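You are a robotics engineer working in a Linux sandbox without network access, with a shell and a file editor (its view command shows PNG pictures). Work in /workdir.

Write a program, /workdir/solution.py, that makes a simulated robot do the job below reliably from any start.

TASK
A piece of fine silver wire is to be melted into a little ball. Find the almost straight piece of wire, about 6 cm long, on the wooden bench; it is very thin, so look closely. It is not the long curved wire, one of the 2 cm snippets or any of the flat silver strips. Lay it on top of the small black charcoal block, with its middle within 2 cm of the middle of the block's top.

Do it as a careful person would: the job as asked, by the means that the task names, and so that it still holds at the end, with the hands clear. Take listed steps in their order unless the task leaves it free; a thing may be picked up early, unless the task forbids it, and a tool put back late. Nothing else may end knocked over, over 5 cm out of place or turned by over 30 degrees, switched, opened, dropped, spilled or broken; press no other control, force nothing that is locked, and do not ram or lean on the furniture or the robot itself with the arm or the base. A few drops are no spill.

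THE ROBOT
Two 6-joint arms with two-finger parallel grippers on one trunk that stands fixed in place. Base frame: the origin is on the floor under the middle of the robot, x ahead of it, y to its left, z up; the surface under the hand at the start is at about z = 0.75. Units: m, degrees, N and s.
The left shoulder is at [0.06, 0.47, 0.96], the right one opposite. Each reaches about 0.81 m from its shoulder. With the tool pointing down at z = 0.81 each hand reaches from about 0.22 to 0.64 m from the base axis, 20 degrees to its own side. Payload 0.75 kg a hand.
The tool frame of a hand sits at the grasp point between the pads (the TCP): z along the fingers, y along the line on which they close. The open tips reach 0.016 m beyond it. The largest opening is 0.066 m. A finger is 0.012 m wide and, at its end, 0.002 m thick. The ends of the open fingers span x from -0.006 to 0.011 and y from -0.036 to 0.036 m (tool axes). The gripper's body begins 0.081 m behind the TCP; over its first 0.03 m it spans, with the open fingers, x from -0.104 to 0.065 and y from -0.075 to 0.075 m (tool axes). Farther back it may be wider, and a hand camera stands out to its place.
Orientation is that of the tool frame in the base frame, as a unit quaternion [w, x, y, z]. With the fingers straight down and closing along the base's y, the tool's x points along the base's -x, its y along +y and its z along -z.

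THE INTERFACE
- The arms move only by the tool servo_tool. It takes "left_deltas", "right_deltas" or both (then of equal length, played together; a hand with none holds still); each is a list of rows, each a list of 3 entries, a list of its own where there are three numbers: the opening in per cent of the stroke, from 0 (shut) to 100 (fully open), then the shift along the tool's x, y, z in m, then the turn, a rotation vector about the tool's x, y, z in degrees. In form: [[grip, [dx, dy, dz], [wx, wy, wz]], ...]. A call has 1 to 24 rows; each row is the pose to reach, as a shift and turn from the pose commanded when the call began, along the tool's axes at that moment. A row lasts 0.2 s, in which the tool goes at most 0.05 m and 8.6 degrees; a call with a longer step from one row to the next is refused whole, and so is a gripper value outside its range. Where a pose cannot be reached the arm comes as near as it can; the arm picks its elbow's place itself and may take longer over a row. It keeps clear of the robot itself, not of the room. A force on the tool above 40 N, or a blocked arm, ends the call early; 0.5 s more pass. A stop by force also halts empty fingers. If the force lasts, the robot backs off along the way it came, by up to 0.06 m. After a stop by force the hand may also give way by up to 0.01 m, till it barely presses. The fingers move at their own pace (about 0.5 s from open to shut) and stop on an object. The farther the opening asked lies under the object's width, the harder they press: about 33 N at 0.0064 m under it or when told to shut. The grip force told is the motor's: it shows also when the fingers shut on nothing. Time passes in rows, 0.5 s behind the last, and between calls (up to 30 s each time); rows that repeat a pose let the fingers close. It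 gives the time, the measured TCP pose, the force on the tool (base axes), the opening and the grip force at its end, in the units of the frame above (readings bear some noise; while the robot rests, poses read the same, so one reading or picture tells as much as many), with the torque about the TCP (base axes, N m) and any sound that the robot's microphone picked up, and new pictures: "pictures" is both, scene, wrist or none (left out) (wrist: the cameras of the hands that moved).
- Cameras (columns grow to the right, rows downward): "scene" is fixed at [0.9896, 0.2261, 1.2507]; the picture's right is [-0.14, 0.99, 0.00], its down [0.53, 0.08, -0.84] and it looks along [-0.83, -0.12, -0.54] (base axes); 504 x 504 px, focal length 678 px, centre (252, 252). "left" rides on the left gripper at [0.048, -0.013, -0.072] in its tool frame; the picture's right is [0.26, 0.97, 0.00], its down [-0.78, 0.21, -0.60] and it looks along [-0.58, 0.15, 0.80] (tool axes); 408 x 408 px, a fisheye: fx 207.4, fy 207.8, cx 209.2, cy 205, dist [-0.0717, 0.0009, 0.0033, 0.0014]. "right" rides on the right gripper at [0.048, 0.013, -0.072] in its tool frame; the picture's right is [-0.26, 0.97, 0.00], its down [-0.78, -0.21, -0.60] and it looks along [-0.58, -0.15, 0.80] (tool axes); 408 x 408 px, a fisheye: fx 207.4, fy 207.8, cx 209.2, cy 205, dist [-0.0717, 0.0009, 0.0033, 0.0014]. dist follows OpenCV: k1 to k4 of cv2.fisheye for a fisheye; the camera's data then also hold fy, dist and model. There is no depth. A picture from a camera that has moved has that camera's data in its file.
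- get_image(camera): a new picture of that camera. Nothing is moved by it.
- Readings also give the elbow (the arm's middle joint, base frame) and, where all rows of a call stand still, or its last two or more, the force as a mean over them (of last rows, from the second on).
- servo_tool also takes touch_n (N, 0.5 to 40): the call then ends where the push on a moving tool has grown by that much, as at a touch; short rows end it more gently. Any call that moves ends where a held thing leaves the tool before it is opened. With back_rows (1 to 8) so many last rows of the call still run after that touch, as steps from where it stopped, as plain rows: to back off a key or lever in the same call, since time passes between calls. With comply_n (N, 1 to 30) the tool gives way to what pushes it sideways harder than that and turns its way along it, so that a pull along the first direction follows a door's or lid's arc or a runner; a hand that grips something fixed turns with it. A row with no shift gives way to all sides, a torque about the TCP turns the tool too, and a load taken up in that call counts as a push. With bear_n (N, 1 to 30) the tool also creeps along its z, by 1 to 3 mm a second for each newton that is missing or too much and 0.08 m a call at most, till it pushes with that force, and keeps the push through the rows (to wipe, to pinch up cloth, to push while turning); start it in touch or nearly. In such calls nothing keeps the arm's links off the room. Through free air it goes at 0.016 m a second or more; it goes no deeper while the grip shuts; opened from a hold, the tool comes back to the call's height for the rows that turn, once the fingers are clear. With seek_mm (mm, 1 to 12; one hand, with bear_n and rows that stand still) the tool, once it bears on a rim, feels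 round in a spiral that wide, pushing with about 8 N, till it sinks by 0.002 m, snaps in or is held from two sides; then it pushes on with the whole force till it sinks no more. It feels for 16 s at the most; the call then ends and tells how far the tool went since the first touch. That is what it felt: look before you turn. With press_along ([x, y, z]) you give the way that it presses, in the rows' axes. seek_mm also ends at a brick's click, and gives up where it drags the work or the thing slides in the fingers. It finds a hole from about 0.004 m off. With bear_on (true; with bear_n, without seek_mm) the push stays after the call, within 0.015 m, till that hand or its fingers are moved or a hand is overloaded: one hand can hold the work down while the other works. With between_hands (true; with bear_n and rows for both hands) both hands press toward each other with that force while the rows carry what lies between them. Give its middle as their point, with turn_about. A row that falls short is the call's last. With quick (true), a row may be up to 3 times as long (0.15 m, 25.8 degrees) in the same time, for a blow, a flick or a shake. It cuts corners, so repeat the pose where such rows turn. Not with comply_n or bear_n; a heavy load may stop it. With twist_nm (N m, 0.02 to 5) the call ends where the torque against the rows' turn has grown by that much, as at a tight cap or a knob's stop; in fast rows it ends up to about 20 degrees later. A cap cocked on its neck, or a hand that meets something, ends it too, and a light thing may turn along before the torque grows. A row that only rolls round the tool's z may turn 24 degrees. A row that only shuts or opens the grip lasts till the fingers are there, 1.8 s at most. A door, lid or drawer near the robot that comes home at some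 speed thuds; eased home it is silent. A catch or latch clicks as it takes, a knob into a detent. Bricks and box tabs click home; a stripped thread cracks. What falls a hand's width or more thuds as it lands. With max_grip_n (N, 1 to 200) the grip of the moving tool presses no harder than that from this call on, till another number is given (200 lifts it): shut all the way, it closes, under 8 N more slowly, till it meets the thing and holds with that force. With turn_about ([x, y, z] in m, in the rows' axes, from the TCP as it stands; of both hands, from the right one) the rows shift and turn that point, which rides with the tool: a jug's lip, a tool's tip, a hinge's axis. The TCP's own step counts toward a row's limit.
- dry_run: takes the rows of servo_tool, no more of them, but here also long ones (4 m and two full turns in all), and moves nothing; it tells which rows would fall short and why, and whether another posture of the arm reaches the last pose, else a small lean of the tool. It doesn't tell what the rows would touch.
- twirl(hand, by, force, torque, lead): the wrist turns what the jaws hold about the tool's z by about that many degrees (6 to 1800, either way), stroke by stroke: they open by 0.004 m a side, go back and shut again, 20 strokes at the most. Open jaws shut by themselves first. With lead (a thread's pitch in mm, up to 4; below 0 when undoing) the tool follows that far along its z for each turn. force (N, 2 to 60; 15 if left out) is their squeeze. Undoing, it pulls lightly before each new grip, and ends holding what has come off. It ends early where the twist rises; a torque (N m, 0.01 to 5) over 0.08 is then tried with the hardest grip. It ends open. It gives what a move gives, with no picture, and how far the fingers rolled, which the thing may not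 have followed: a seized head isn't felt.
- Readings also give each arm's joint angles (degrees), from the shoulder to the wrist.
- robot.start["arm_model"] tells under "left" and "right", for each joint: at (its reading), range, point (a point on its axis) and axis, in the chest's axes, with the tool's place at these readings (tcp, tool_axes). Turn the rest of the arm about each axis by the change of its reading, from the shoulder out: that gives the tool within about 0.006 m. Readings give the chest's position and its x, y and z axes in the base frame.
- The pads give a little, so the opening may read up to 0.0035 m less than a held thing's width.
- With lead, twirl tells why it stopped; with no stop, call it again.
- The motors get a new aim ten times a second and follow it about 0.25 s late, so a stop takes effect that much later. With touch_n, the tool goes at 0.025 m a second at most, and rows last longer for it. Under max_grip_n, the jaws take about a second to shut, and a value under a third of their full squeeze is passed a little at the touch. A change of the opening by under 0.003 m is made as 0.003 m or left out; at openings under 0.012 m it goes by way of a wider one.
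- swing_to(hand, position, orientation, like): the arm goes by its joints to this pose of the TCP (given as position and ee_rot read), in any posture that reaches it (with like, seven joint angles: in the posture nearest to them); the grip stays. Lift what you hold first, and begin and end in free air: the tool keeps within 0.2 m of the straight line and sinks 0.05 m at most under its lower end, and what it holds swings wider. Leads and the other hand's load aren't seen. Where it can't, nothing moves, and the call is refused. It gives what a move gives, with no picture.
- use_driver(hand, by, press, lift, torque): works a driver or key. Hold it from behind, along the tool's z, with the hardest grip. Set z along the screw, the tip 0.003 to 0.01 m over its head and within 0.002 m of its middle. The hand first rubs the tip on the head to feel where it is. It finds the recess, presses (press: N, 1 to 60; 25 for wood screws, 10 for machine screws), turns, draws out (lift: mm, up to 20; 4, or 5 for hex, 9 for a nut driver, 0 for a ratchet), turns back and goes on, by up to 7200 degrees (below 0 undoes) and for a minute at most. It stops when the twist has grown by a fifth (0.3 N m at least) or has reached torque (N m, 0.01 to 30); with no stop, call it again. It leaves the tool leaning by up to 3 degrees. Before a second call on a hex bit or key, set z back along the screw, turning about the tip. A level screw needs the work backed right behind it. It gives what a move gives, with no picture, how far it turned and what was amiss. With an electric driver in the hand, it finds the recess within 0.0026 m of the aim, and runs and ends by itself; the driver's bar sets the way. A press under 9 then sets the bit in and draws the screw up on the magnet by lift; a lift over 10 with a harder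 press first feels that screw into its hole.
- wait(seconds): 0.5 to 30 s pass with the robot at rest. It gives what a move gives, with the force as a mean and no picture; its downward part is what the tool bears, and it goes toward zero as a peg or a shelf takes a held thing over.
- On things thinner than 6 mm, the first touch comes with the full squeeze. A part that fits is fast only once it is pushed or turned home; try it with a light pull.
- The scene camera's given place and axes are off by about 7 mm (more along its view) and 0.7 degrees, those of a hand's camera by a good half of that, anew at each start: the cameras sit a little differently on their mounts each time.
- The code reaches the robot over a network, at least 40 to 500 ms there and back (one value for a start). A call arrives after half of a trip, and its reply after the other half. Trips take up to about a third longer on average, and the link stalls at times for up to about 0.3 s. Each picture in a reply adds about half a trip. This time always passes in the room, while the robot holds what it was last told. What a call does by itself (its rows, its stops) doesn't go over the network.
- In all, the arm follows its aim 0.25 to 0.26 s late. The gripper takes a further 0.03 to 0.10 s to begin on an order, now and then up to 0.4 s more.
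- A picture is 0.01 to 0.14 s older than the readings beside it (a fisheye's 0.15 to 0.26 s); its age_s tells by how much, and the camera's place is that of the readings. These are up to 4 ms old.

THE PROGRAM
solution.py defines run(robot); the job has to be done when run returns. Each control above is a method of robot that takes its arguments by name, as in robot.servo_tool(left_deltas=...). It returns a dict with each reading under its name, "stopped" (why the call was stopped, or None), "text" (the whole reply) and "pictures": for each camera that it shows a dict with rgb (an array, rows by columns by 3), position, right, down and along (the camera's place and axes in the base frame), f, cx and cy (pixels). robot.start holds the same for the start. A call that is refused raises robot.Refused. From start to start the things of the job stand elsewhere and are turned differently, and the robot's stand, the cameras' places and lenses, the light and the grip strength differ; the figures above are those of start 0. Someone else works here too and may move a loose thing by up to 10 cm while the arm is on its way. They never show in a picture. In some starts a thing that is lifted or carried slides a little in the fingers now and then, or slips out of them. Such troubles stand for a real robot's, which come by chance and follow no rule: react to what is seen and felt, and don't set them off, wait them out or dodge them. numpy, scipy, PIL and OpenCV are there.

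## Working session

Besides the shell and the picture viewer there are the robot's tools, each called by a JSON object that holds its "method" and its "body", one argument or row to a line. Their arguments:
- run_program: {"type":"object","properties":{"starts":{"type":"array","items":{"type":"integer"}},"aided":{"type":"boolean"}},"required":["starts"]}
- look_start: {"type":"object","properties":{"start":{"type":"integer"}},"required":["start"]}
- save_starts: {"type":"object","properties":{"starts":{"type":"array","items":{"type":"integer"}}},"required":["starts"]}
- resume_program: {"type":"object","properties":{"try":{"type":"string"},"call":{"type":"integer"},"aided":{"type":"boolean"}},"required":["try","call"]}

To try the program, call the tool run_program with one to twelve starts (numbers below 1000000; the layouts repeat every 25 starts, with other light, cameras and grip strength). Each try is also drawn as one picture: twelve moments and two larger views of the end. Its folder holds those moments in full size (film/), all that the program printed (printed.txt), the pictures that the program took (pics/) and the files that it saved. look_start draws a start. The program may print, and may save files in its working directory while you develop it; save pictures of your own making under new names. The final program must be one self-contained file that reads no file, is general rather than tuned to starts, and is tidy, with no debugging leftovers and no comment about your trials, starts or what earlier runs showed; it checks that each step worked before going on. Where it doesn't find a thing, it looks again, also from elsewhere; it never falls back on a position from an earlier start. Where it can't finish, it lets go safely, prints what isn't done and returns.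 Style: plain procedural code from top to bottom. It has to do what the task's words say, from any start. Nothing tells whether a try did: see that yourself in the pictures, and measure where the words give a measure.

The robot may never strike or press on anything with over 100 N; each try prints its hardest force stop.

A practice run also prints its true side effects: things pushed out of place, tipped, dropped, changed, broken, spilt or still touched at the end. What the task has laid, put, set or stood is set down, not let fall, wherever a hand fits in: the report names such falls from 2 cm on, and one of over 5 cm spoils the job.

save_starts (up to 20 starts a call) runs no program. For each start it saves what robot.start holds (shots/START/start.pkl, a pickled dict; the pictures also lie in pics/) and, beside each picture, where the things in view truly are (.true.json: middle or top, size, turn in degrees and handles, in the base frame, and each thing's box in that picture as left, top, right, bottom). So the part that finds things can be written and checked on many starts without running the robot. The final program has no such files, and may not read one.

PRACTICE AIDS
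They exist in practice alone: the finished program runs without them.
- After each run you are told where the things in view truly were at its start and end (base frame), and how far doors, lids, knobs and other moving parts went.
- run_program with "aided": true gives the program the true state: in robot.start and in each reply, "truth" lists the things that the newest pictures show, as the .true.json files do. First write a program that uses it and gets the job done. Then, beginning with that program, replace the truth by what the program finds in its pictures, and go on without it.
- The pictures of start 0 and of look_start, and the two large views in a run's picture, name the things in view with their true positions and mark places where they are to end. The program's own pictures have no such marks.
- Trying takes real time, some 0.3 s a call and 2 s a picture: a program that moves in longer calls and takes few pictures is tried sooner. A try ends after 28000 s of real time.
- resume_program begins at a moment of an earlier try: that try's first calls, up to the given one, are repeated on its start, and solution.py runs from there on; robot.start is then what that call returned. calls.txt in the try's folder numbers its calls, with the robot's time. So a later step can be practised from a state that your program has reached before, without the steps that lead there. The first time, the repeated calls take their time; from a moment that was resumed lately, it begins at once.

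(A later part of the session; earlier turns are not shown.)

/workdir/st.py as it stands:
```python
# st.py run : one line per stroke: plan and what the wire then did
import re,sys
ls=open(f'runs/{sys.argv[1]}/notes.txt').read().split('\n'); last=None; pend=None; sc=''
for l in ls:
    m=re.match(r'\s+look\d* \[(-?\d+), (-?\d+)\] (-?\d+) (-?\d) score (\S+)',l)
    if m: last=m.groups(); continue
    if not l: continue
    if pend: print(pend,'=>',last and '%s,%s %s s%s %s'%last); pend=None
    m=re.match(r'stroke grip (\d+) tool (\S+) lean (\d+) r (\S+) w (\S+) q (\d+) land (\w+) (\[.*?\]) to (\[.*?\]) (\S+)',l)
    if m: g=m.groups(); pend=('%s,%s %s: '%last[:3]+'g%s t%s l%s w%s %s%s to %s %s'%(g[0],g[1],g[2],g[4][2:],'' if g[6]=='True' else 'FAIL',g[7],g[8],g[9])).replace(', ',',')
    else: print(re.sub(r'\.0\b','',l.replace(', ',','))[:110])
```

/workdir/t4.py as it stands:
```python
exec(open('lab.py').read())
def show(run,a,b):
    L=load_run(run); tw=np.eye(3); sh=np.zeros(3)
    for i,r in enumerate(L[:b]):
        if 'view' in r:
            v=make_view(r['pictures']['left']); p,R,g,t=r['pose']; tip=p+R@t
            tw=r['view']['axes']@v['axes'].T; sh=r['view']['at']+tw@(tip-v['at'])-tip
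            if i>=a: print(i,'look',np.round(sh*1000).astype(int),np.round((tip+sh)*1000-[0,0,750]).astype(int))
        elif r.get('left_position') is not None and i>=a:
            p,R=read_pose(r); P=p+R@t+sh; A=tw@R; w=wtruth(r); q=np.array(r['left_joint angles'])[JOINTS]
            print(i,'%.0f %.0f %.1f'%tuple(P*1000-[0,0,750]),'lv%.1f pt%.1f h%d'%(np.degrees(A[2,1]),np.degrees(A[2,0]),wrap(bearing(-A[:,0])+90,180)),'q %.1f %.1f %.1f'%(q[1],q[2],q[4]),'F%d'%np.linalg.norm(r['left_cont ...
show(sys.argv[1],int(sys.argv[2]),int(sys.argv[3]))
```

{"method": "run_program", "body": {
  "starts": [58,32,8],
  "aided": true
}}

```text
start 58: the program ran to its end; ended at 708 s after 421 calls; force stops 0; side effects: none; picture: runs/059_start58/film.png
truly, at the start (base frame, m): short silver wire middle [0.518, 0.154, 0.75], turned -90.0 degrees; charcoal block middle [0.606, 0.094, 0.76], turned -169.0 degrees; third hand jaw middle [0.58, 0.339, 0.826], turned to -0.0 degrees (shut 0.0, open 10.0); third hand arm middle [0.59, 0.301, 0.818], turned to 0.0 degrees (shut -25.0, open 50.0); soldering block middle [0.409, 0.456, 0.786], turned -69.0 degrees; third hand swivel middle [0.61, 0.271, 0.818], turned to 0.0 degrees (shut -80.0, open 80.0); brass tweezers arm middle [0.439, 0.227, 0.755], turned to -0.0 degrees (shut 0.0, open 4.0); soldering board middle [0.451, 0.465, 0.771], turned -90.0 degrees; brass tweezers middle [0.44, 0.221, 0.755], turned 46.0 degrees; short silver offcut middle [0.394, 0.228, 0.75], turned -90.0 degrees; long silver offcut middle [0.38, 0.231, 0.75], turned -90.0 degrees; third long silver wire bend middle [0.394, 0.0, 0.75], turned to -0.0 degrees (shut 0.0, open 80.0); wire rack middle [0.443, 0.476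, 0.757], turned -90.0 degrees; third hand stand middle [0.611, 0.272, 0.781], turned -90.0 degrees; silver star plate middle [0.487, 0.176, 0.75], turned -90.0 degrees; soldering pick middle [0.434, 0.177, 0.754], turned 43.0 degrees
truly, at the end (base frame, m): short silver wire middle [0.509, 0.162, 0.75], turned -44.0 degrees; charcoal block middle [0.606, 0.094, 0.76], turned -169.0 degrees; silver star plate middle [0.481, 0.185, 0.75], turned -103.0 degrees; purple stone middle [0.466, 0.142, 0.752], turned -90.0 degrees; silver star plate middle [0.464, 0.143, 0.75], turned -90.0 degrees; red stone middle [0.475, 0.114, 0.752], turned -60.0 degrees; silver star plate middle [0.47, 0.115, 0.75], turned -90.0 degrees; soldering pick middle [0.434, 0.177, 0.754], turned 43.0 degrees; thin silver offcut middle [0.447, 0.086, 0.75], turned -90.0 degrees; brass tweezers middle [0.44, 0.221, 0.755], turned 46.0 degrees; brass tweezers arm middle [0.439, 0.227, 0.755], turned to -0.0 degrees (shut 0.0, open 4.0); long silver wire middle [0.403, 0.096, 0.75], turned -90.0 degrees; first long silver wire bend middle [0.417, 0.064, 0.75], turned to -0.0 degrees (shut 0.0, open 80.0); short silver offcut middle [0.394, 0.228, 0.75], turned -90.0 degrees; third hand stand middle [0.611, 0.272, 0.781], turned -90.0 degrees; long silver offcut middle [0.38, 0.231, 0.75], turned -90.0 degrees
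truly, parts that move: third hand jaw turns from 0 (shut) to 10 (open) degrees: -0 at the start, -0 to -0 on the way, -0 at the end; third hand arm turns from -25 (shut) to 50 (open) degrees: 0 at the start, 0 to 0 on the way, 0 at the end; third hand swivel turns from -80 (shut) to 80 (open) degrees: 0 at the start, 0 to 0 on the way, 0 at the end; brass tweezers arm turns from 0 (shut) to 4 (open) degrees: -0 at the start, -0 to -0 on the way, -0 at the end; third long silver wire bend turns from 0 (shut) to 80 (open) degrees: -0 at the start, -0 to -0 on the way, -0 at the end; torch igniter button slides from 0 (shut) to 5 (open) mm: -0 at the start, -0 to -0 on the way, -0 at the end; fourth silver bezel strip bend turns from 0 (shut) to 80 (open) degrees: 0 at the start, 0 to 0 on the way, 0 at the end; torch gas knob turns from 0 (shut) to 120 (open) degrees: 0 at the start, 0 to 0 on the way, 0 at the end

start 32: the program ran to its end; ended at 268 s after 155 calls; force stops 0; side effects: wire short on the floor; wire short was dropped, not set down; picture: runs/059_start32/film.png
truly, at the start (base frame, m): charcoal block middle [0.495, 0.158, 0.76], turned 25.0 degrees; soldering block middle [0.409, 0.556, 0.786], turned -69.0 degrees; long silver offcut middle [0.38, 0.331, 0.75], turned -90.0 degrees; third hand jaw middle [0.58, 0.439, 0.826], turned to -0.0 degrees (shut 0.0, open 10.0); brass tweezers arm middle [0.439, 0.327, 0.755], turned to -0.0 degrees (shut 0.0, open 4.0); soldering board middle [0.451, 0.565, 0.771], turned -90.0 degrees; brass tweezers middle [0.44, 0.321, 0.755], turned 46.0 degrees; silver bezel strip middle [0.328, 0.304, 0.751], turned -90.0 degrees; third hand arm middle [0.59, 0.401, 0.818], turned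 to 0.0 degrees (shut -25.0, open 50.0); first silver bezel strip bend middle [0.336, 0.286, 0.75], turned to 0.0 degrees (shut 0.0, open 80.0); wire rack middle [0.443, 0.576, 0.757], turned -90.0 degrees; second silver bezel strip bend middle [0.345, 0.27, 0.75], turned to 0.0 degrees (shut 0.0, open 80.0); soldering pick middle [0.434, 0.277, 0.754], turned 43.0 degrees; clear pot middle [0.332, 0.643, 0.789], turned -90.0 degrees; third silver bezel strip bend middle [0.352, 0.254, 0.751], turned to 0.0 degrees (shut 0.0, open 80.0); third hand swivel middle [0.61, 0.371, 0.818], turned to 0.0 degrees (shut -80.0, open 80.0)
truly, at the end (base frame, m): charcoal block middle [0.495, 0.158, 0.76], turned 25.0 degrees; silver bezel strip middle [0.328, 0.304, 0.751], turned -90.0 degrees; soldering pick middle [0.434, 0.277, 0.754], turned 43.0 degrees; long silver offcut middle [0.38, 0.331, 0.75], turned -90.0 degrees; brass tweezers middle [0.44, 0.321, 0.755], turned 46.0 degrees; silver star plate middle [0.464, 0.243, 0.75], turned -90.0 degrees; brass tweezers arm middle [0.439, 0.327, 0.755], turned to -0.0 degrees (shut 0.0, open 4.0); silver star plate middle [0.47, 0.215, 0.75], turned -90.0 degrees; silver star plate middle [0.487, 0.276, 0.75], turned -90.0 degrees; jewellers hammer middle [0.39, -0.319, 0.762], turned 2.0 degrees; steel bench block middle [0.35, -0.2, 0.76], turned -86.0 degrees; soldering block middle [0.409, 0.556, 0.786], turned -69.0 degrees; butane blowtorch middle [0.585, 0.041, 0.821], turned -90.0 degrees; third hand arm middle [0.59, 0.401, 0.818], turned to 0.0 degrees (shut -25.0, open 50.0); third hand swivel middle [0.61, 0.371, 0.818], turned to 0.0 degrees (shut -80.0, open 80.0); third hand stand middle [0.611, 0.372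, 0.781], turned -90.0 degrees
truly, parts that move: third hand jaw turns from 0 (shut) to 10 (open) degrees: -0 at the start, -0 to -0 on the way, -0 at the end; brass tweezers arm turns from 0 (shut) to 4 (open) degrees: -0 at the start, -0 to -0 on the way, -0 at the end; third hand arm turns from -25 (shut) to 50 (open) degrees: 0 at the start, 0 to 0 on the way, 0 at the end; first silver bezel strip bend turns from 0 (shut) to 80 (open) degrees: 0 at the start, 0 to 0 on the way, 0 at the end; second silver bezel strip bend turns from 0 (shut) to 80 (open) degrees: 0 at the start, 0 to 0 on the way, 0 at the end; third silver bezel strip bend turns from 0 (shut) to 80 (open) degrees: 0 at the start, 0 to 0 on the way, 0 at the end; third hand swivel turns from -80 (shut) to 80 (open) degrees: 0 at the start, 0 to 0 on the way, 0 at the end; torch igniter button slides from 0 (shut) to 5 (open) mm: -0 at the start, -0 to -0 on the way, -0 at the end

start 8: the program ran to its end; ended at 552 s after 316 calls; force stops 0; side effects: none; picture: runs/059_start8/film.png
truly, at the start (base frame, m): short silver wire middle [0.518, 0.155, 0.75], turned -90.0 degrees; charcoal block middle [0.606, 0.094, 0.76], turned -169.0 degrees; torch igniter button middle [0.585, -0.075, 0.897], slid to -0.0 (shut 0.0, open 0.005); torch gas knob middle [0.585, -0.1, 0.875], turned to 0.0 degrees (shut 0.0, open 120.0); butane blowtorch middle [0.585, -0.059, 0.821], turned -90.0 degrees; thin silver offcut middle [0.447, 0.086, 0.75], turned -90.0 degrees; long silver offcut middle [0.38, 0.231, 0.75], turned -90.0 degrees; short silver offcut middle [0.394, 0.228, 0.75], turned -90.0 degrees; silver bezel strip middle [0.328, 0.204, 0.751], turned -90.0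 degrees; brass tweezers arm middle [0.439, 0.227, 0.755], turned to -0.0 degrees (shut 0.0, open 4.0); brass tweezers middle [0.44, 0.221, 0.755], turned 46.0 degrees; first silver bezel strip bend middle [0.336, 0.186, 0.75], turned to 0.0 degrees (shut 0.0, open 80.0); narrow silver ring middle [0.515, -0.18, 0.756], turned -90.0 degrees; second silver bezel strip bend middle [0.345, 0.17, 0.75], turned to 0.0 degrees (shut 0.0, open 80.0); fourth silver bezel strip bend middle [0.358, 0.141, 0.752], turned to 0.0 degrees (shut 0.0, open 80.0); soldering pick middle [0.434, 0.177, 0.754], turned 43.0 degrees
truly, at the end (base frame, m): short silver wire middle [0.515, 0.158, 0.75], turned -102.0 degrees; charcoal block middle [0.606, 0.094, 0.76], turned -169.0 degrees; pink stone middle [0.485, 0.179, 0.752], turned -86.0 degrees; silver star plate middle [0.482, 0.179, 0.75], turned -86.0 degrees; purple stone middle [0.466, 0.143, 0.752], turned -90.0 degrees; silver star plate middle [0.464, 0.144, 0.75], turned -90.0 degrees; red stone middle [0.475, 0.114, 0.752], turned -60.0 degrees; silver star plate middle [0.47, 0.115, 0.75], turned -90.0 degrees; soldering pick middle [0.434, 0.177, 0.754], turned 43.0 degrees; thin silver offcut middle [0.447, 0.086, 0.75], turned -90.0 degrees; brass tweezers middle [0.44, 0.221, 0.755], turned 46.0 degrees; brass tweezers arm middle [0.439, 0.227, 0.755], turned to -0.0 degrees (shut 0.0, open 4.0); third hand stand middle [0.61, 0.272, 0.781], turned -90.0 degrees; short silver offcut middle [0.394, 0.228, 0.75], turned -90.0 degrees; third hand swivel middle [0.61, 0.271, 0.818], turned to 0.0 degrees (shut -80.0, open 80.0); long silver offcut middle [0.38, 0.231, 0.75], turned -90.0 degrees
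truly, parts that move: torch igniter button slides from 0 (shut) to 5 (open) mm: -0 at the start, -0 to -0 on the way, -0 at the end; torch gas knob turns from 0 (shut) to 120 (open) degrees: 0 at the start, 0 to 0 on the way, 0 at the end; brass tweezers arm turns from 0 (shut) to 4 (open) degrees: -0 at the start, -0 to -0 on the way, -0 at the end; first silver bezel strip bend turns from 0 (shut) to 80 (open) degrees: 0 at the start, 0 to 0 on the way, 0 at the end; second silver bezel strip bend turns from 0 (shut) to 80 (open) degrees: 0 at the start, 0 to 0 on the way, 0 at the end; fourth silver bezel strip bend turns from 0 (shut) to 80 (open) degrees: 0 at the start, 0 to 0 on the way, 0 at the end; third silver bezel strip bend turns from 0 (shut) to 80 (open) degrees: 0 at the start, 0 to 0 on the way, 0 at the end; third hand jaw turns from 0 (shut) to 10 (open) degrees: -0 at the start, -0 to -0 on the way, -0 at the end
```

```bash
cd /workdir; for s in 58 32 8; do echo == $s; grep -v '^  look' runs/059_start$s/notes.txt | sed 's/, /,/g' | cut -c1-170; done
```

```text
== 58
tips [-0.9  4.4 13.8] 1.5
survey 8 block [613,93,750] 10 0.56 torch [590,-71,750] edge 253
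guesses 0.93[519,153] 0.46[514,292] 0.44[306,-70] 0.38[574,134]
GX pure 0 1  [2,2] -2,-1,-10 -1,1,-21 turn -20 got -12  wire [0,1] t0
GX pure 0 1  [1,1] 2,-1,11 -1,0,22 turn 22 got 2  wire [-2,-1] t0
GX piv 0.035 1  [0,0] 9,0,12 14,-4,22 turn 21 got 10  wire [0,0] t0
GX piv 0.035 1  [0,0] -6,-1,-11 -12,-2,-22 turn -21 got -1  wire [-3,2] t0
GX piv 0.035 2  [-1,-1] -4,-1,-12 0,4,-21 turn -21 got 0  wire [0,1] t0
GX piv 0.035 2  [0,0] -5,-2,-12 -1,3,-21 turn -21 got 57 FLIP wire [18,-4] t0
GX move 0 0  [-1,0] 0,-3,0 -5,-10,0 turn 0 got -1  wire [-1,-4] t180
GX move 0 0  [3,1] -1,-2,-1 -4,-7,0 turn 0 got 0  wire [-4,-7] t180
GX piv 0.07 4  [-3,2] -7,2,-5 1,2,-10 -2,1,-17 -3,0,-20 turn -20 got -11 FLIP wire [24,3] t180
GX move 0 0  [2,-2] -8,1,-1 -25,1,-1 turn 0 got 0  wire [-25,0] t0
GX piv 0.07 4  [-2,1] -5,1,-5 -4,0,-9 -6,-2,-17 -6,0,-20 turn -20 got 6 FLIP wire [5,1] t0
GX move 0 0  [0,-2] 0,0,0 -3,-1,0 turn 0 got 0  wire [-3,-1] t180
GX ax 0.01 1  [1,0] 1,-9,-5 -5,8,-15 -2,1,-22 turn -21 got -11  wire [4,4] t180
GX ax 0.01 1  [1,1] 0,-9,-5 -5,8,-16 -2,0,-22 turn -21 got -7  wire [-2,7] t180
GX move 0 0  [0,0] -1,-2,0 -5,-7,0 turn 0 got 0  wire [1,-1] t160
GX move 0 0  [-1,-1] 0,0,0 -4,-6,0 turn 0 got 1  wire [-2,-1] t160
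GX ax 0.01 2  [-2,1] 0,-7,-2 -2,10,-8 0,-8,-13 -2,8,-19 -1,1,-22 turn -22 got -7  wire [6,1] t174
GX move 0 0  [3,0] -3,-4,0 -11,-7,0 turn 0 got 0  wire [-10,-7] t180
GX ax 0.01 2  [2,-2] -1,-8,-3 0,9,-9 1,-8,-14 1,9,-20 -1,1,-22 turn -22 got -19  wire [5,15] t180
GX move 0 0  [1,1] -2,-3,0 -7,-8,0 turn 0 got -3 FLIP wire [-5,-4] t180
GX piv 0.035 2  [0,-1] -5,-1,-11 -2,3,-21 turn -20 got 0  wire [0,0] t0
GX move 0 0  [0,0] -3,-2,0 -10,-5,0 turn 0 got 1  wire [-8,-2] t0
GX piv 0.035 2  [2,2] -7,-1,-12 -3,2,-21 turn -20 got 3  wire [-5,1] t0
GX piv 0.07 4  [2,1] -3,-1,-6 1,3,-10 -5,-1,-18 -3,2,-21 turn -20 got 65  wire [15,-5] t0
GX move 0 0  [0,-2] -1,-1,-1 -5,-6,-1 turn -1 got 0  wire [-3,-5] t0
GX piv 0.07 4  [2,1] 6,-2,-4 1,0,-12 5,-1,-15 1,-1,-23 turn -23 got -2  wire [4,1] t0
GX ax 0.01 1  [2,-3] 3,-8,-6 -5,6,-16 0,1,-23 turn -22 got -14  wire [0,4] t0
GX move 0 0  [0,0] -3,-2,-1 -8,-6,-1 turn 0 got -1  wire [-9,-4] t0
GX ax 0.01 1  [1,-1] 1,-8,-6 -6,9,-16 0,2,-23 turn -22 got -9  wire [-4,10] t0
== 32
tips [ 4.2  0.5 14. ] 0.1
survey 8 block [491,154,750] 25 0.56 torch [575,28,750] edge 245
guesses 0.79[331,197] 0.45[516,-60] 0.40[423,-108] 0.38[296,34]
GX pure 0 1  [1,0] 1,2,-10 -1,2,-22 turn -21 got -2  wire [1,2] t0
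GX pure 0 1  [2,1] 1,3,-10 -2,2,-22 turn -21 got -6  wire [1,3] t0
GX piv 0.035 1  [-2,-3] 11,0,11 15,-3,21 turn 21 got 8 FLIP wire [6,1] t0
GX piv 0.035 1  [0,0] -9,4,-11 -13,3,-22 turn -22 got -3  wire [1,1] t180
GX move 0 0  [0,-1] -3,-2,0 -7,-5,0 turn 0 got -1  wire [-1,0] t180
GX move 0 0  [-2,0] -1,0,-1 -5,-2,0 turn 0 got -6  wire [0,1] t180
GX move 0 0  [-3,-1] -1,0,-1 -5,-2,-1 turn 0 got -4  wire [1,0] t180
GX move 0 0  [2,0] -1,0,0 -5,-2,-1 turn 0 got -8  wire [0,0] t180
GX move 0 0  [0,1] -1,0,0 -5,-1,0 turn 0 got -28 FLIP wire [107,19] t180
GX lost
== 8
tips [ 2.3  0.8 22.2] 1.2
survey 8 block [612,88,750] 10 0.49 torch [586,-77,750] edge 251
guesses 0.73[520,150] 0.41[326,278] 0.40[483,215] 0.40[384,229]
GX pure 0 1  [0,-1] 2,2,-10 3,2,-21 turn -21 got -4  wire [-1,0] t0
GX pure 0 1  [2,1] 3,2,-11 2,1,-22 turn -22 got -5  wire [-1,0] t0
GX piv 0.035 1  [-1,1] 6,2,11 10,1,22 turn 22 got 17  wire [9,1] t0
GX piv 0.035 1  [0,1] -4,-1,-12 -11,-1,-23 turn -22 got 1  wire [-4,0] t0
GX piv 0.035 2  [-2,0] -5,-1,-11 -2,3,-20 turn -20 got -6  wire [2,4] t0
GX move 0 0  [0,2] -3,-2,0 -9,-6,0 turn 0 got 0  wire [-7,-3] t0
GX piv 0.035 2  [1,1] -3,-1,-11 -1,4,-21 turn -20 got -3  wire [2,3] t0
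GX piv 0.07 4  [0,0] -4,0,-6 -1,3,-10 -5,0,-17 -1,3,-22 turn -21 got -9  wire [2,3] t0
GX move 0 0  [2,1] -1,-2,0 -7,-8,0 turn 0 got 0  wire [-5,-5] t0
GX piv 0.07 4  [1,0] -2,0,5 0,2,12 -5,0,16 -1,2,23 turn 22 got 11  wire [2,0] t0
GX ax 0.01 1  [2,1] 1,-7,-5 3,7,-18 -1,2,-22 turn -22 got -15  wire [-1,4] t0
GX ax 0.01 1  [0,0] -2,-9,6 7,3,17 1,1,23 turn 22 got 5  wire [-8,-7] t0
GX ax 0.01 2  [1,2] 1,-8,3 7,6,7 -4,-6,14 6,7,19 0,1,22 turn 22 got 15  wire [0,3] t0
GX ax 0.01 2  [0,0] 0,-7,-1 3,8,-8 0,-7,-13 2,7,-19 -1,2,-21 turn -20 got -14  wire [1,3] t0
GX piv 0.035 2  [0,1] -3,1,10 -1,1,23 turn 22 got -16  wire [-5,-1] t0
GX move 0 0  [-1,-1] 4,-2,0 5,-6,0 turn 0 got 0  wire [7,-5] t0
GX piv 0.035 2  [0,1] -3,1,11 0,2,22 turn 22 got -14 FLIP wire [6,1] t0
GX move 0 0  [1,0] 0,0,0 -3,-2,0 turn 0 got 0  wire [-1,-2] t180
GX piv 0.07 4  [2,3] -4,0,5 1,1,11 -6,1,17 -1,2,22 turn 22 got 30 FLIP wire [0,0] t180
GX piv 0.07 4  [2,1] -3,0,5 1,2,11 -4,0,16 -1,1,22 turn 22 got 11  wire [3,0] t0
GX move 0 0  [1,0] -1,-1,-1 -7,-4,-1 turn 0 got -1  wire [-6,-2] t0
GX ax 0.01 1  [3,2] -2,-8,6 6,6,16 0,2,22 turn 22 got 12  wire [0,-1] t0
GX ax 0.01 1  [0,0] 0,-7,-5 3,8,-17 -1,3,-22 turn -22 got -15  wire [2,4] t0
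```

```bash
cd /workdir; ls -l --time-style=full-iso runs/059_start*/notes.txt runs/059_start*/film.png | cut -c30-; cat src/exp_cage.py; python3 t4.py 059_start32 108 155
```

```text
383 1970-01-01 00:00:00.000000000 +0000 runs/059_start32/film.png
102 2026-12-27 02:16:23.895270901 +0000 runs/059_start32/notes.txt
093 1970-01-01 00:00:00.000000000 +0000 runs/059_start58/film.png
474 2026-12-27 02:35:58.237665501 +0000 runs/059_start58/notes.txt
247 1970-01-01 00:00:00.000000000 +0000 runs/059_start8/film.png
942 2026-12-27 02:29:34.185681908 +0000 runs/059_start8/notes.txt

def H(t): return t['yaw']+(23.5 if t['tilt']<90 else -23.5)
def slop(gap): return np.degrees(np.arctan2(gap,0.012)-np.arcsin(0.001/np.hypot(gap,0.012)))
def real_run(robot):
    global PRESS
    get_ready(robot)
    wire=search_wire(robot); home=wire['at']+[0.006,0,0]; h0=wire['heading']
    M=[(19,4),(19,4),(26,4),(26,4),(19,2),(19,2)]*3
    while M and len(LOG)<300:
        away=np.linalg.norm(home-wire['at'])>0.011
        G,PRESS=(52,6) if away else M.pop(0)
        def mk(wire):
            d=40*(-1 if wrap(wire['heading']-h0+5,180)>0 else 1)
            if away: return dict(pressing_hold(wire,[],False),d=0)
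            pre=np.sign(d)*(12 if G==19 else 25)
            c=[tool_axes(wire['heading']+a+pre) for a in (0,180)]
            return dict(tip=wire['at']+0.001*UP,axes=min(c,key=lambda A:strain(wire['at'],A)+strain(wire['at'],turn(np.radians(d*1.75)*UP)@A)+0.2*np.linalg.norm(rotation(A@tip_pose()[1].T))),grip=G,steps=[],pre=pre,d=d)
        hold=mk(wire)
        wire=look_at_wire(robot,wire,dict(hold,steps=[]),bench['things'],0.025,45)
        if wire['score']<0.3: note('GX lost'); return
        hold=mk(wire)
        if np.linalg.norm(rotation(hold['axes'] @ tip_pose()[1].T))>0.5: wire=look_at_wire(robot,wire,dict(hold,steps=[]),bench['things']); hold=mk(wire)
        t0=truth_of('short silver wire'); w0=wire
        go(robot,hold['tip']+0.01*UP,hold['axes'],hold['grip'],hold=2)
        landed=touch_down(robot,hold['tip'],hold['axes'],hold['grip'])
        rest,(tip,axes)=slack(),tip_pose(); gap=arm['reply']['left_finger_gap']; d=hold['d']
        off=mm([(tip - hold['tip']) @ unit(wire['heading']), (tip - hold['tip']) @ unit(wire['heading'] + 90)])
        lag=0 if away else np.sign(d)*slop(gap)-hold['pre']
        if away: path=[(tip+home-wire['at'],hold['axes'])]
        else: path=[(wire['at'],turn(np.radians((d+lag)*s)*UP)@hold['axes']) for s in (.25,.5,.75,1)]
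        ok=drag(robot,path)
        end,turned=tip_pose(); spin=np.degrees(rotation(turned@axes.T)[2])
        lift_off(robot,rest); t1=truth_of('short silver wire')
        mv=np.array(t1['centre'])-t0['centre']; e=mv-(end-tip)
        note('GX',G,PRESS,'' if landed and ok else 'FAIL',off,'lv %.1f pt %.1f'%tuple(np.degrees(turned[2,1::-1])),'turn %d got %d'%(spin-lag,wrap(H(t1)-H(t0),180)),'FLIP' if (t0['tilt']<90)!=(t1['tilt']<90) else '','moved',mm([mv@unit(wire['heading']+d),mv@unit(wire['heading']+d+90)]),'hand',mm(np.linalg.norm((end-wire['at'])[:2])))
        wire=dict(wire,heading=w0['heading']+wrap(H(t1)-H(t0),180),at=level(w0['at']+mv))
108 325 203 1.5 lv0.6 pt0.5 h-71 q 27.0 114.6 36.6 F17 ('328 204', -47, 176)
109 330 201 1.0 lv1.0 pt0.4 h-70 q 27.7 113.3 37.6 F19 ('328 204', -50, 176)
110 329 202 1.0 lv1.1 pt0.5 h-71 q 27.7 113.2 37.7 F9 ('328 204', -50, 180)
111 331 200 14.1 lv0.2 pt0.1 h-71 q 25.7 113.5 38.5 F16 ('327 205', -53, 180)
112 330 201 31.6 lv0.2 pt0.1 h-71 q 23.0 113.5 41.2 F8 ('327 205', -53, 180)
113 333 204 33.8 lv0.1 pt-0.0 h-76 q 22.7 113.5 41.3 F8 ('327 205', -53, 180)
114 look [-3  3  0] [333 204  34]
115 326 198 2.4 lv-0.4 pt-0.3 h-75 q 26.8 114.7 35.4 F7 ('327 205', -53, 180)
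116 326 199 7.2 lv-0.5 pt-0.4 h-75 q 26.0 114.8 36.0 F15 ('327 205', -53, 180)
117 324 203 1.1 lv0.1 pt0.3 h-75 q 26.8 115.1 35.9 F17 ('327 205', -53, 180)
118 324 203 1.2 lv0.3 pt0.4 h-75 q 26.8 115.0 36.1 F8 ('327 205', -53, 179)
119 324 203 1.1 lv0.8 pt0.6 h-76 q 27.1 114.5 36.8 F21 ('327 205', -53, 174)
120 329 203 1.0 lv1.1 pt0.6 h-76 q 27.7 113.2 37.8 F22 ('327 205', -55, 180)
121 328 203 1.3 lv1.5 pt0.8 h-76 q 27.7 113.2 38.2 F6 ('327 205', -55, 180)
122 331 201 16.2 lv0.5 pt0.1 h-76 q 25.4 113.3 39.1 F17 ('326 205', -57, 180)
123 330 203 30.1 lv0.8 pt0.3 h-76 q 23.4 113.2 41.8 F10 ('326 205', -57, 180)
124 334 201 33.8 lv-0.8 pt-0.0 h-79 q 22.7 113.4 40.7 F15 ('326 205', -57, 180)
125 look [-3  3  0] [334 201  34]
126 327 200 3.0 lv-0.2 pt-0.6 h-80 q 26.7 114.8 35.6 F7 ('326 205', -57, 180)
127 326 197 7.5 lv-1.0 pt-0.3 h-81 q 25.9 114.9 35.6 F11 ('326 205', -57, 180)
128 326 201 2.8 lv-0.3 pt-0.2 h-80 q 26.6 114.9 35.6 F5 ('326 205', -57, 180)
129 327 198 9.0 lv-1.0 pt-0.9 h-81 q 25.7 115.0 35.5 F15 ('326 205', -57, 180)
130 324 203 3.2 lv0.3 pt0.3 h-80 q 26.5 115.0 36.3 F4 ('326 205', -57, 180)
131 325 198 6.3 lv-0.5 pt-0.6 h-80 q 26.1 115.0 35.6 F9 ('326 205', -57, 180)
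132 325 198 1.5 lv-0.5 pt-0.2 h-80 q 26.8 115.0 35.1 F16 ('326 205', -57, 177)
133 324 199 1.6 lv-0.4 pt-0.1 h-80 q 26.8 114.9 35.3 F7 ('326 205', -57, 179)
134 325 199 1.1 lv0.6 pt0.5 h-80 q 27.5 113.6 37.2 F18 ('327 205', -57, 176)
135 329 197 0.8 lv0.9 pt0.7 h-81 q 28.1 112.4 38.0 F26 ('328 205', -79, 112)
136 328 198 1.1 lv1.4 pt0.8 h-81 q 28.2 112.3 38.5 F2 ('328 205', -77, 117)
137 331 195 16.5 lv0.3 pt0.0 h-81 q 25.9 112.3 39.5 F12 ('326 205', -65, 180)
138 330 196 33.2 lv0.5 pt0.1 h-81 q 23.4 112.2 42.3 F9 ('326 205', -65, 180)
139 334 200 33.9 lv-0.3 pt-0.5 h-88 q 22.9 113.0 41.0 F17 ('326 205', -65, 180)
140 look [-3  3  0] [334 200  34]
141 326 199 4.0 lv-0.3 pt-0.0 h-88 q 26.7 114.5 36.0 F7 ('326 205', -65, 180)
142 325 200 1.4 lv-0.3 pt-0.0 h-88 q 27.0 114.6 35.6 F15 ('326 205', -65, 179)
143 325 200 1.4 lv-0.3 pt0.0 h-88 q 27.0 114.6 35.6 F9 ('326 205', -65, 180)
144 326 200 1.2 lv0.5 pt0.7 h-88 q 27.5 113.6 37.2 F22 ('326 205', -65, 177)
145 330 199 1.1 lv1.0 pt0.9 h-88 q 28.2 112.2 38.4 F25 ('328 205', -81, 114)
146 329 200 1.3 lv1.5 pt1.2 h-88 q 28.3 112.1 39.1 F5 ('326 205', -69, 180)
147 330 198 15.4 lv0.8 pt0.3 h-88 q 26.1 112.3 40.0 F11 ('219 218', 40, 44)
148 329 199 32.7 lv0.9 pt0.6 h-88 q 23.5 112.2 42.8 F10 ('251 355', 111, 180)
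149 292 202 34.5 lv0.4 pt-0.3 h77 q 19.2 119.6 38.8 F16 ('251 355', 111, 180)
150 250 210 34.1 lv-0.3 pt-0.2 h63 q 15.1 127.0 35.3 F16 ('251 355', 111, 180)
151 look [-1  5  0] [251 211  34]
152 258 229 33.2 lv-0.0 pt-0.2 h63 q 14.0 129.1 34.2 F15 None
153 look [-2  5  0] [258 229  33]
154 247 214 35.4 lv0.6 pt1.0 h63 q 15.1 126.5 37.4 F12 None
```

```bash
cd /workdir; python3 st.py 052_start58; ls runs | grep -E '_start(32|7|57)$'
```

```text
tips [ 8.4  5.  10.8] 15.6
tips [-0.5  4.9 12.9] 0.5
survey 8 block [613,93,750] 10 0.56 torch [590,-71,750] edge 253
guesses 0.85[520,154] 0.46[512,292] 0.45[287,109] 0.41[363,286]
520,153 -65: g52 t24 l0 w564 [0,0,3] to [520,153] -105 => 520,153 -66 s1 0.71
520,153 -66: g52 t25 l0 w565 [0,0,3] to [520,153] -105 => 516,155 -69 s1 0.70
516,155 -69: g52 t22 l0 w561 [1,1,2] to [520,153] -98 => 514,153 -55 s-1 0.64
514,153 -55: g52 t-144 l0 w548 [0,1,4] to [520,153] -83 => 523,150 -63 s1 0.61
523,150 -63: g52 t27 l1 w568 [1,1,3] to [520,150] -98 => 521,153 -61 s1 0.70
521,153 -61: g52 t29 l0 w565 [0,-1,2] to [520,153] -98 => 519,154 -61 s1 0.71
519,154 -61: g52 t29 l0 w564 [0,1,2] to [520,153] -98 => 513,152 -57 s-1 0.74
513,152 -57: g52 t34 l0 w556 [0,-1,2] to [520,153] -90 => 513,153 -61 s-1 0.74
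513,153 -61: g52 t29 l1 w561 [3,2,3] to [520,153] -90 => 509,150 -70 s-1 0.69
509,150 -70: g52 t20 l1 w557 [-2,-1,3] to [517,147] -98 => 506,152 -90 s1 0.56
506,152 -90: g52 t1 l0 w554 [0,1,2] to [512,136] -120 => 499,144 -64 s1 0.65
499,144 -64: g52 t26 l0 w551 [-1,-1,3] to [502,124] -92 => 499,135 -75 s1 0.59
499,135 -75: g52 t16 l0 w560 [1,1,2] to [500,111] -110 => 500,127 -82 s1 0.74
500,127 -82: g52 t9 l3 w558 [0,0,3] to [495,101] -118 => 494,113 -69 s1 0.61
494,113 -69: g52 t22 l0 w565 [0,0,3] to [499,112] -100 => 500,121 -54 s1 0.82
500,121 -54: g52 t37 l1 w564 [1,0,3] to [502,119] -89 => 497,119 -49 s-1 0.62
497,119 -49: g52 t41 l0 w562 [-1,2,3] to [502,120] -82 => 494,119 -51 s-1 0.74
494,119 -51: g52 t39 l1 w564 [-1,0,3] to [502,120] -83 => 492,122 -63 s-1 0.63
492,122 -63: g52 t27 l0 w559 [0,1,2] to [499,118] -93 => 488,120 -76 s-1 0.58
488,120 -76: g52 t14 l0 w559 [1,2,2] to [499,113] -102 => 494,117 -93 s1 0.68
494,117 -93: g52 t-3 l3 w558 [0,0,3] to [492,94] -124 => 497,113 -89 s1 0.61
497,113 -89: g52 t1 l3 w563 [0,1,3] to [492,94] -124 => 493,112 -72 s-1 0.63
493,112 -72: g52 t18 l0 w565 [1,0,3] to [498,108] -106 => 483,115 -81 s-1 0.44
483,115 -81: g52 t9 l0 w558 [1,0,2] to [498,108] -106 => 483,115 -82 s-1 0.45
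483,115 -82: g52 t8 l0 w558 [1,0,3] to [498,108] -106 => 492,114 -85 s-1 0.60
492,114 -85: g52 t5 l3 w559 [1,1,3] to [495,101] -118 => 488,109 -90 s-1 0.59
488,109 -90: g52 t0 l3 w558 [1,0,3] to [495,100] -118 => 489,107 -92 s-1 0.52
489,107 -92: g52 t-1 l3 w560 [1,0,3] to [494,97] -122 => 485,108 -95 s-1 0.52
485,108 -95: g52 t-4 l3 w556 [2,0,3] to [489,92] -126 => 486,110 -108 s-1 0.56
486,110 -108: g52 t-18 l3 w553 [0,0,3] to [484,82] -127 => 485,109 -107 s-1 0.58
485,109 -107: g52 t-17 l4 w553 [0,2,3] to [487,87] -127 => 487,105 -116 s-1 0.69
487,105 -116: g52 t-26 l3 w557 [1,1,3] to [478,72] -128 => 476,80 -118 s-1 0.54
476,80 -118: g52 t-28 l3 w565 [0,0,3] to [464,49] -142 => 476,80 -118 s-1 0.54
Not done: the wire could not be slid to the edge
010_start7
011_start7
012_start7
013_start7
014_start7
015_start7
016_start32
017_start7
018_start7
019_start57
019_start7
020_start57
020_start7
021_start32
021_start7
022_start7
023_start7
024_start7
025_start7
026_start7
028_start7
029_start7
030_start32
030_start7
031_start7
032_start32
032_start7
033_start32
033_start7
034_start7
037_start32
037_start7
038_start57
038_start7
042_start7
043_start32
044_start32
050_start32
053_start32
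055_start32
056_start32
057_start32
059_start32
```

```bash
cd /workdir; for r in 055_start1 055_start28 055_start32 055_start58 056_start32 056_start58 056_start8 057_start32 057_start58 057_start8; do echo == $r; grep GX runs/$r/notes.txt | sed 's/, /,/g; s/GX //; s/lv \(\S*\) .* \(\S*\) \(\S*s\) turn/lv \1..\2 \3 turn/' | cut -c1-110 | head -18; done
```

```text
== 055_start1
spot [345,64,750] 87 [[45]]
h-189 2.1/-0.2:1.42 -2.0/-0.3:1.45 1.6/-0.3:1.30 -1.9/-0.4:1.34 1.8/-0.1:1.39 -1.6/-0.3:1.43 eps -0.02 -0.04 -
h-99 2.2/-0.0:1.10 -1.9/0.2:0.66 1.8/0.3:1.13 -2.1/0.2:0.48 1.8/0.3:1.13 -2.2/0.5:0.71 eps 0.37 0.55 0.35
h-9 2.1/-0.1:0.81 -1.9/-0.1:0.97 1.7/-0.5:1.25 -2.3/-0.2:1.08 1.3/-0.4:1.18 -2.3/-0.7:1.19 eps -0.13 0.14 -0.0
h80 1.7/0.1:0.80 -2.1/0.2:1.54 1.7/0.1:0.70 -2.0/0.1:1.28 1.7/0.1:0.80 -2.0/0.1:1.18 eps -0.62 -0.48 -0.32
== 055_start28
spot [551,419,750] 82 [[58]]
h-140 1.3/0.9:33.43 -2.4/1.8:33.01 1.6/1.7:33.19 -2.1/1.8:33.26 1.9/1.9:33.70 -2.0/1.9:33.34 eps 0.35 -0.06 0.
h-50 2.6/-1.1:32.64 -1.1/-1.4:33.48 2.6/-1.5:32.70 -1.1/-1.5:34.01 2.8/-1.6:32.77 -0.8/-1.6:33.88 eps -0.71 -1
h39 0.0/-1.3:33.60 -4.4/-1.4:33.34 -0.9/-1.4:33.39 -4.8/-1.4:33.54 -0.9/-1.7:33.71 -4.6/-1.7:33.11 eps 0.22 -5
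h129 -0.1/1.9:33.50 -4.8/2.1:32.59 -0.9/2.3:32.75 -4.7/2.2:32.45 -0.9/2.5:32.66 -4.9/2.2:32.71 eps -55.54 -54.
== 055_start32
spot [320,47,750] 94 [[67]]
h-193 2.1/-0.2:1.39 -2.0/-0.4:0.94 1.6/-0.5:1.37 -2.3/-0.3:0.70 1.7/-0.6:1.40 -2.5/-0.6:0.96 eps 0.38 0.56 0.3
h-103 2.1/-0.4:1.40 -2.2/-0.2:0.75 1.9/-0.3:1.35 -2.1/-0.4:0.70 1.6/-0.4:1.37 -2.2/-0.5:0.55 eps 0.55 0.55 0.6
h-13 1.5/0.2:1.05 -2.4/0.3:1.45 1.5/0.7:1.03 -2.3/0.5:1.22 1.7/0.5:0.97 -2.2/0.4:1.18 eps -0.33 -0.16 -0.18
h76 2.0/0.4:0.88 -2.0/0.5:1.80 1.7/0.2:0.94 -2.2/0.5:1.61 1.9/0.3:0.71 -2.1/0.3:1.51 eps -0.78 -0.56 -0.67
== 055_start58
spot [312,38,750] 87 [[52]]
h-194 2.4/0.3:1.56 -1.5/0.1:1.29 1.9/0.1:1.59 -1.9/-0.3:1.34 1.7/0.0:1.51 -2.1/-0.1:1.24 eps 0.22 0.21 0.22
h-104 2.3/-0.0:1.77 -2.2/0.5:0.88 1.6/0.4:1.72 -2.3/0.4:0.63 1.3/0.4:1.65 -2.4/0.5:0.67 eps 0.75 0.92 0.83
h-14 1.8/0.0:1.95 -1.9/0.3:0.69 1.6/0.3:1.68 -1.9/0.3:0.58 1.7/0.5:2.03 -2.1/0.5:0.58 eps 1.06 0.92 1.22
h75 2.2/0.2:2.09 -1.6/0.3:1.29 1.8/0.6:1.79 -1.9/0.4:1.36 1.6/0.5:1.71 -1.9/0.4:1.36 eps 0.68 0.36 0.29
== 056_start32
h 20 open -0.48 -0.49 shut -0.30 -0.69
h -160 open 0.73 0.59 shut 0.77 0.58
0  [0,1] lv 0.6 0.2 0.0 -0.0 turn -21 r 0.05  lead -5
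0  [-2,-1] lv 0.6 0.4 0.3 0.3 turn -23 r -0.09  lead -6
0.4  [-2,-1] lv 0.8 0.8 0.8 0.9 turn -22 r -0.54 FLIP lead -10
0.4  [2,0] lv -0.3 0.4 1.0 0.9 turn -22 r 0.13  lead -6
-0.4  [-1,0] lv -0.2 -0.3 -0.0 0.2 turn -21 r 0.61  lead -2
-0.4  [0,1] lv -0.5 -0.3 0.0 0.1 turn -22 r 0.40  lead -1
0.8  [1,1] lv 1.0 1.1 1.1 0.9 turn 22 r 0.04  lead 3
0.8  [1,1] lv 1.1 1.1 1.1 0.9 turn 22 r 0.09  lead 4
-0.8  [3,0] lv -1.2 -0.9 -0.9 -0.6 turn 21 r 0.05  lead 6
-0.8  [1,-1] lv -0.6 -0.6 -0.8 -0.7 turn 22 r 0.09  lead 7
1.2  [4,2] lv 0.7 1.2 1.3 1.5 turn 22 r 0.09  lead 2
1.2  [0,1] lv 1.2 1.3 1.4 1.5 turn -22 r 0.09  lead -6
-1.2  [0,0] lv -0.7 -1.0 -1.1 -1.5 turn 22 r 0.04  lead 7
-1.2  [1,1] lv -1.6 -1.0 -0.6 -0.7 turn -21 r -0.00  lead -5
== 056_start58
h 20 open 0.87 0.91 shut 0.54 0.61
h -160 open 0.58 0.14 shut -0.01 -0.02
0  [-1,-2] lv 0.3 0.1 0.2 0.3 turn -22 r 0.05  lead -5
0  [1,1] lv 0.2 0.0 -0.2 0.3 turn -21 r 0.05  lead -4
0.4  [1,0] lv 0.3 0.7 0.6 0.6 turn -21 r -0.00  lead -5
0.4  [-1,-2] lv 0.6 0.5 0.7 0.7 turn -21 r -0.32  lead -3
-0.4  [1,0] lv -0.6 -0.3 0.0 -0.1 turn -22 r -0.32 FLIP lead -11
-0.4  [2,0] lv -0.9 -0.3 -0.1 -0.1 turn -21 r 0.59  lead -3
0.8  [0,1] lv 1.3 0.9 0.7 0.8 turn -21 r 0.19  lead -6
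0.8  [1,1] lv 0.4 1.1 1.0 0.9 turn 21 r -0.05  lead 1
-0.8  [1,-1] lv -1.2 -0.9 -0.7 -0.6 turn 21 r 0.00  lead 5
-0.8  [1,1] lv -1.1 -0.8 -0.3 -0.7 turn 22 r 0.04  lead 6
1.2  [2,1] lv 0.8 1.1 1.2 1.2 turn 20 r -0.10  lead 1
1.2  [0,3] lv 1.5 1.2 1.2 1.2 turn 21 r -0.09  lead 3
-1.2  [1,2] lv -1.2 -1.4 -1.0 -1.1 turn 22 r 0.00  lead 5
-1.2  [0,0] lv -0.8 -1.1 -1.3 -1.3 turn 22 r 0.18  lead 5
== 056_start8
h 20 open -0.08 -0.30 shut 0.43 0.11
h -160 open -0.30 -0.30 shut -0.49 -0.06
0  [0,1] lv 0.1 0.1 0.3 0.1 turn -23 r 0.17  lead -2
0  [0,0] lv 0.2 0.1 0.1 0.1 turn -21 r 0.23  lead 0
0.4  [1,0] lv 0.2 0.4 0.3 0.5 turn 21 r 0.14  lead -1
0.4  [2,1] lv -0.0 0.3 0.8 0.1 turn 20 r 0.19  lead -3
-0.4  [1,-1] lv -0.8 -0.1 0.0 0.2 turn -21 r 0.93  lead 5
-0.4  [2,0] lv -0.7 -0.4 -0.6 -0.7 turn 22 r 0.27  lead -8
0.8  [1,1] lv 0.5 0.8 0.8 0.9 turn 21 r 0.09  lead -5
0.8  [1,0] lv 0.7 0.7 0.8 1.0 turn 21 r 0.14  lead -7
-0.8  [1,-2] lv -1.1 -0.7 -0.7 -1.0 turn 21 r 0.83  lead -4
-0.8  [1,-1] lv -1.0 -0.6 -0.7 -0.8 turn 21 r 0.09  lead -7
1.2  [-1,-2] lv 1.3 1.4 1.4 1.6 turn -21 r -0.00  lead 5
1.2  [2,1] lv 0.5 1.6 1.8 1.4 turn -21 r -0.14  lead 3
-1.2  [1,1] lv -1.2 -0.6 -1.2 -1.1 turn -21 r 0.77  lead 9
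-1.2  [0,0] lv -1.5 -1.3 -1.4 -1.4 turn 21 r -0.28  lead -4
== 057_start32
(52,1,6)  [1,1] lv 0.0 0.7 1.9s turn -24 got -7  hand [-1,1] wire [1,1] t0
(52,1,6)  [1,-1] lv 0.3 -0.1 1.8s turn 24 got 5  hand [-2,-3] wire [-1,-1] t0
(70,0,6)  [1,1] lv -0.5 0.2 3.4s turn -24 got -8  hand [-1,3] wire [0,3] t0
(70,0,6)  [-2,-3] lv 0.7 0.5 3.3s turn 23 got 1  hand [4,-3] wire [-1,1] t0
(70,1,6)  [-2,-1] lv 0.4 0.5 1.8s turn 23 got 2  hand [5,-2] wire [-1,2] t0
move  [3,2] lv -0.4 0.5 1.6s turn 0 got 1  hand [-1,-3] wire [0,-2] t0
(70,1,6)  [3,1] lv -0.4 -0.6 1.8s turn 24 got -2  hand [-5,0] wire [0,-1] t0
(52,1,2)  [3,1] lv -0.3 -0.6 1.8s turn 24 got 13  hand [-5,1] wire [2,0] t0
(52,1,2)  [0,1] lv -0.3 -0.2 1.7s turn 24 got 2  hand [-1,0] wire [1,1] t0
(52,1,16)  [2,1] lv -0.6 0.0 1.7s turn -24 got -1  hand [6,0] wire [1,3] t0
move  [-2,-1] lv 0.4 1.0 1.6s turn 0 got 0  hand [-1,-1] wire [0,1] t0
move  [2,2] lv -0.0 0.8 1.5s turn 0 got 0  hand [-1,-2] wire [0,-1] t0
(52,1,16)  [-1,-2] lv 0.4 0.8 1.8s turn -23 got -5  hand [-5,-1] wire [0,0] t0
(70,1,16)  [3,2] lv -0.6 -0.8 1.8s turn 24 got 6  hand [-8,2] wire [2,-1] t0
move  [3,2] lv -0.4 0.2 1.7s turn 0 got -1  hand [-8,-4] wire [-7,-3] t0
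(70,1,16)  [-1,-1] lv 0.2 0.6 1.8s turn -23 got -1  hand [-6,-1] wire [0,1] t0
(52,0,6)  [0,0] lv 0.1 -0.2 3.4s turn 24 got 2  hand [-3,-2] wire [0,0] t0
(52,0,6)  [-2,0] lv 0.4 1.2 3.4s turn -24 got -5 FLIP hand [-2,2] wire [7,1] t0
== 057_start58
(52,1,6)  [1,3] lv -0.2 -0.5 1.6s turn -24 got -6  hand [-4,-3] wire [-1,0] t0
(52,1,6)  [2,3] lv -0.2 -0.4 1.9s turn 24 got 4  hand [-1,1] wire [-2,-2] t0
(70,0,6)  [0,1] lv -0.3 -0.2 3.2s turn -23 got -22  hand [-2,-1] wire [1,3] t0
(70,0,6)  [1,0] lv 0.1 -0.4 3.2s turn 24 got 5  hand [2,-2] wire [-4,-3] t0
(70,1,6)  [1,-1] lv -0.4 -0.5 1.7s turn 24 got 2  hand [2,0] wire [0,0] t0
(70,1,6)  [2,2] lv -0.3 -0.6 1.6s turn 24 got 5  hand [-2,0] wire [-3,-3] t0
(52,1,2)  [1,-1] lv -0.2 -0.1 1.7s turn 24 got 3  hand [4,-1] wire [-3,0] t0
(52,1,2)  [0,0] lv -0.1 0.2 1.6s turn 24 got 1  hand [5,-1] wire [-1,1] t0
move  [1,1] lv -0.4 0.0 2.0s turn 0 got 0  hand [8,7] wire [7,6] t0
(52,1,16)  [1,1] lv -0.9 -1.5 1.7s turn 24 got 3  hand [-5,2] wire [0,0] t0
(52,1,16)  [-2,-1] lv 0.2 -0.0 1.6s turn -23 got 0  hand [-7,-4] wire [0,0] t0
(70,1,16)  [1,-1] lv -0.6 -1.0 1.6s turn 24 got 1  hand [-6,3] wire [-1,0] t0
(70,1,16)  [2,1] lv -0.0 -0.2 1.7s turn -23 got -20  hand [-2,-5] wire [-1,-3] t0
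(52,0,6)  [1,-1] lv -0.5 -0.8 3.2s turn 24 got 7  hand [1,1] wire [1,0] t0
(52,0,6)  [1,1] lv 0.3 -0.3 3.2s turn 24 got 2  hand [2,-3] wire [-6,-5] t0
== 057_start8
(52,1,6)  [2,1] lv -0.5 -0.3 1.6s turn -24 got 0  hand [5,-1] wire [0,0] t0
(52,1,6)  [1,0] lv 0.3 0.5 1.7s turn -24 got -12  hand [-2,0] wire [0,-1] t0
(70,0,6)  [1,-1] lv 0.2 -0.4 3.3s turn 24 got -4  hand [-4,-1] wire [0,-1] t0
(70,0,6)  [1,1] lv -0.4 -0.5 3.3s turn 24 got 5  hand [-3,2] wire [0,0] t0
(70,1,6)  [1,2] lv -0.3 -0.4 1.6s turn 24 got 7  hand [-3,2] wire [0,1] t0
(70,1,6)  [1,0] lv -0.4 0.2 1.7s turn -24 got -4  hand [4,0] wire [-4,-1] t0
(52,1,2)  [1,1] lv -0.4 -0.1 1.7s turn 24 got 11  hand [0,2] wire [3,1] t0
(52,1,2)  [0,1] lv -0.3 0.1 1.7s turn -24 got -2  hand [5,0] wire [0,2] t0
(52,1,16)  [1,1] lv -0.1 -0.0 1.7s turn -24 got -6  hand [3,-4] wire [-2,-4] t0
(52,1,16) FAIL [2,1] lv -0.6 -0.9 1.8s turn -21 got -5  hand [-1,-3] wire [3,-2] t0
(70,1,16)  [0,1] lv 0.2 -0.8 1.6s turn 24 got 4  hand [-8,1] wire [-1,0] t0
(70,1,16)  [1,0] lv -0.1 -1.2 1.6s turn 24 got 2  hand [-8,1] wire [-1,-1] t0
(52,0,6)  [1,0] lv -0.4 0.6 3.2s turn -24 got -3  hand [4,0] wire [1,1] t0
(52,0,6)  [1,-1] lv -0.1 -0.4 3.3s turn 24 got 4  hand [-3,1] wire [0,0] t0
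```

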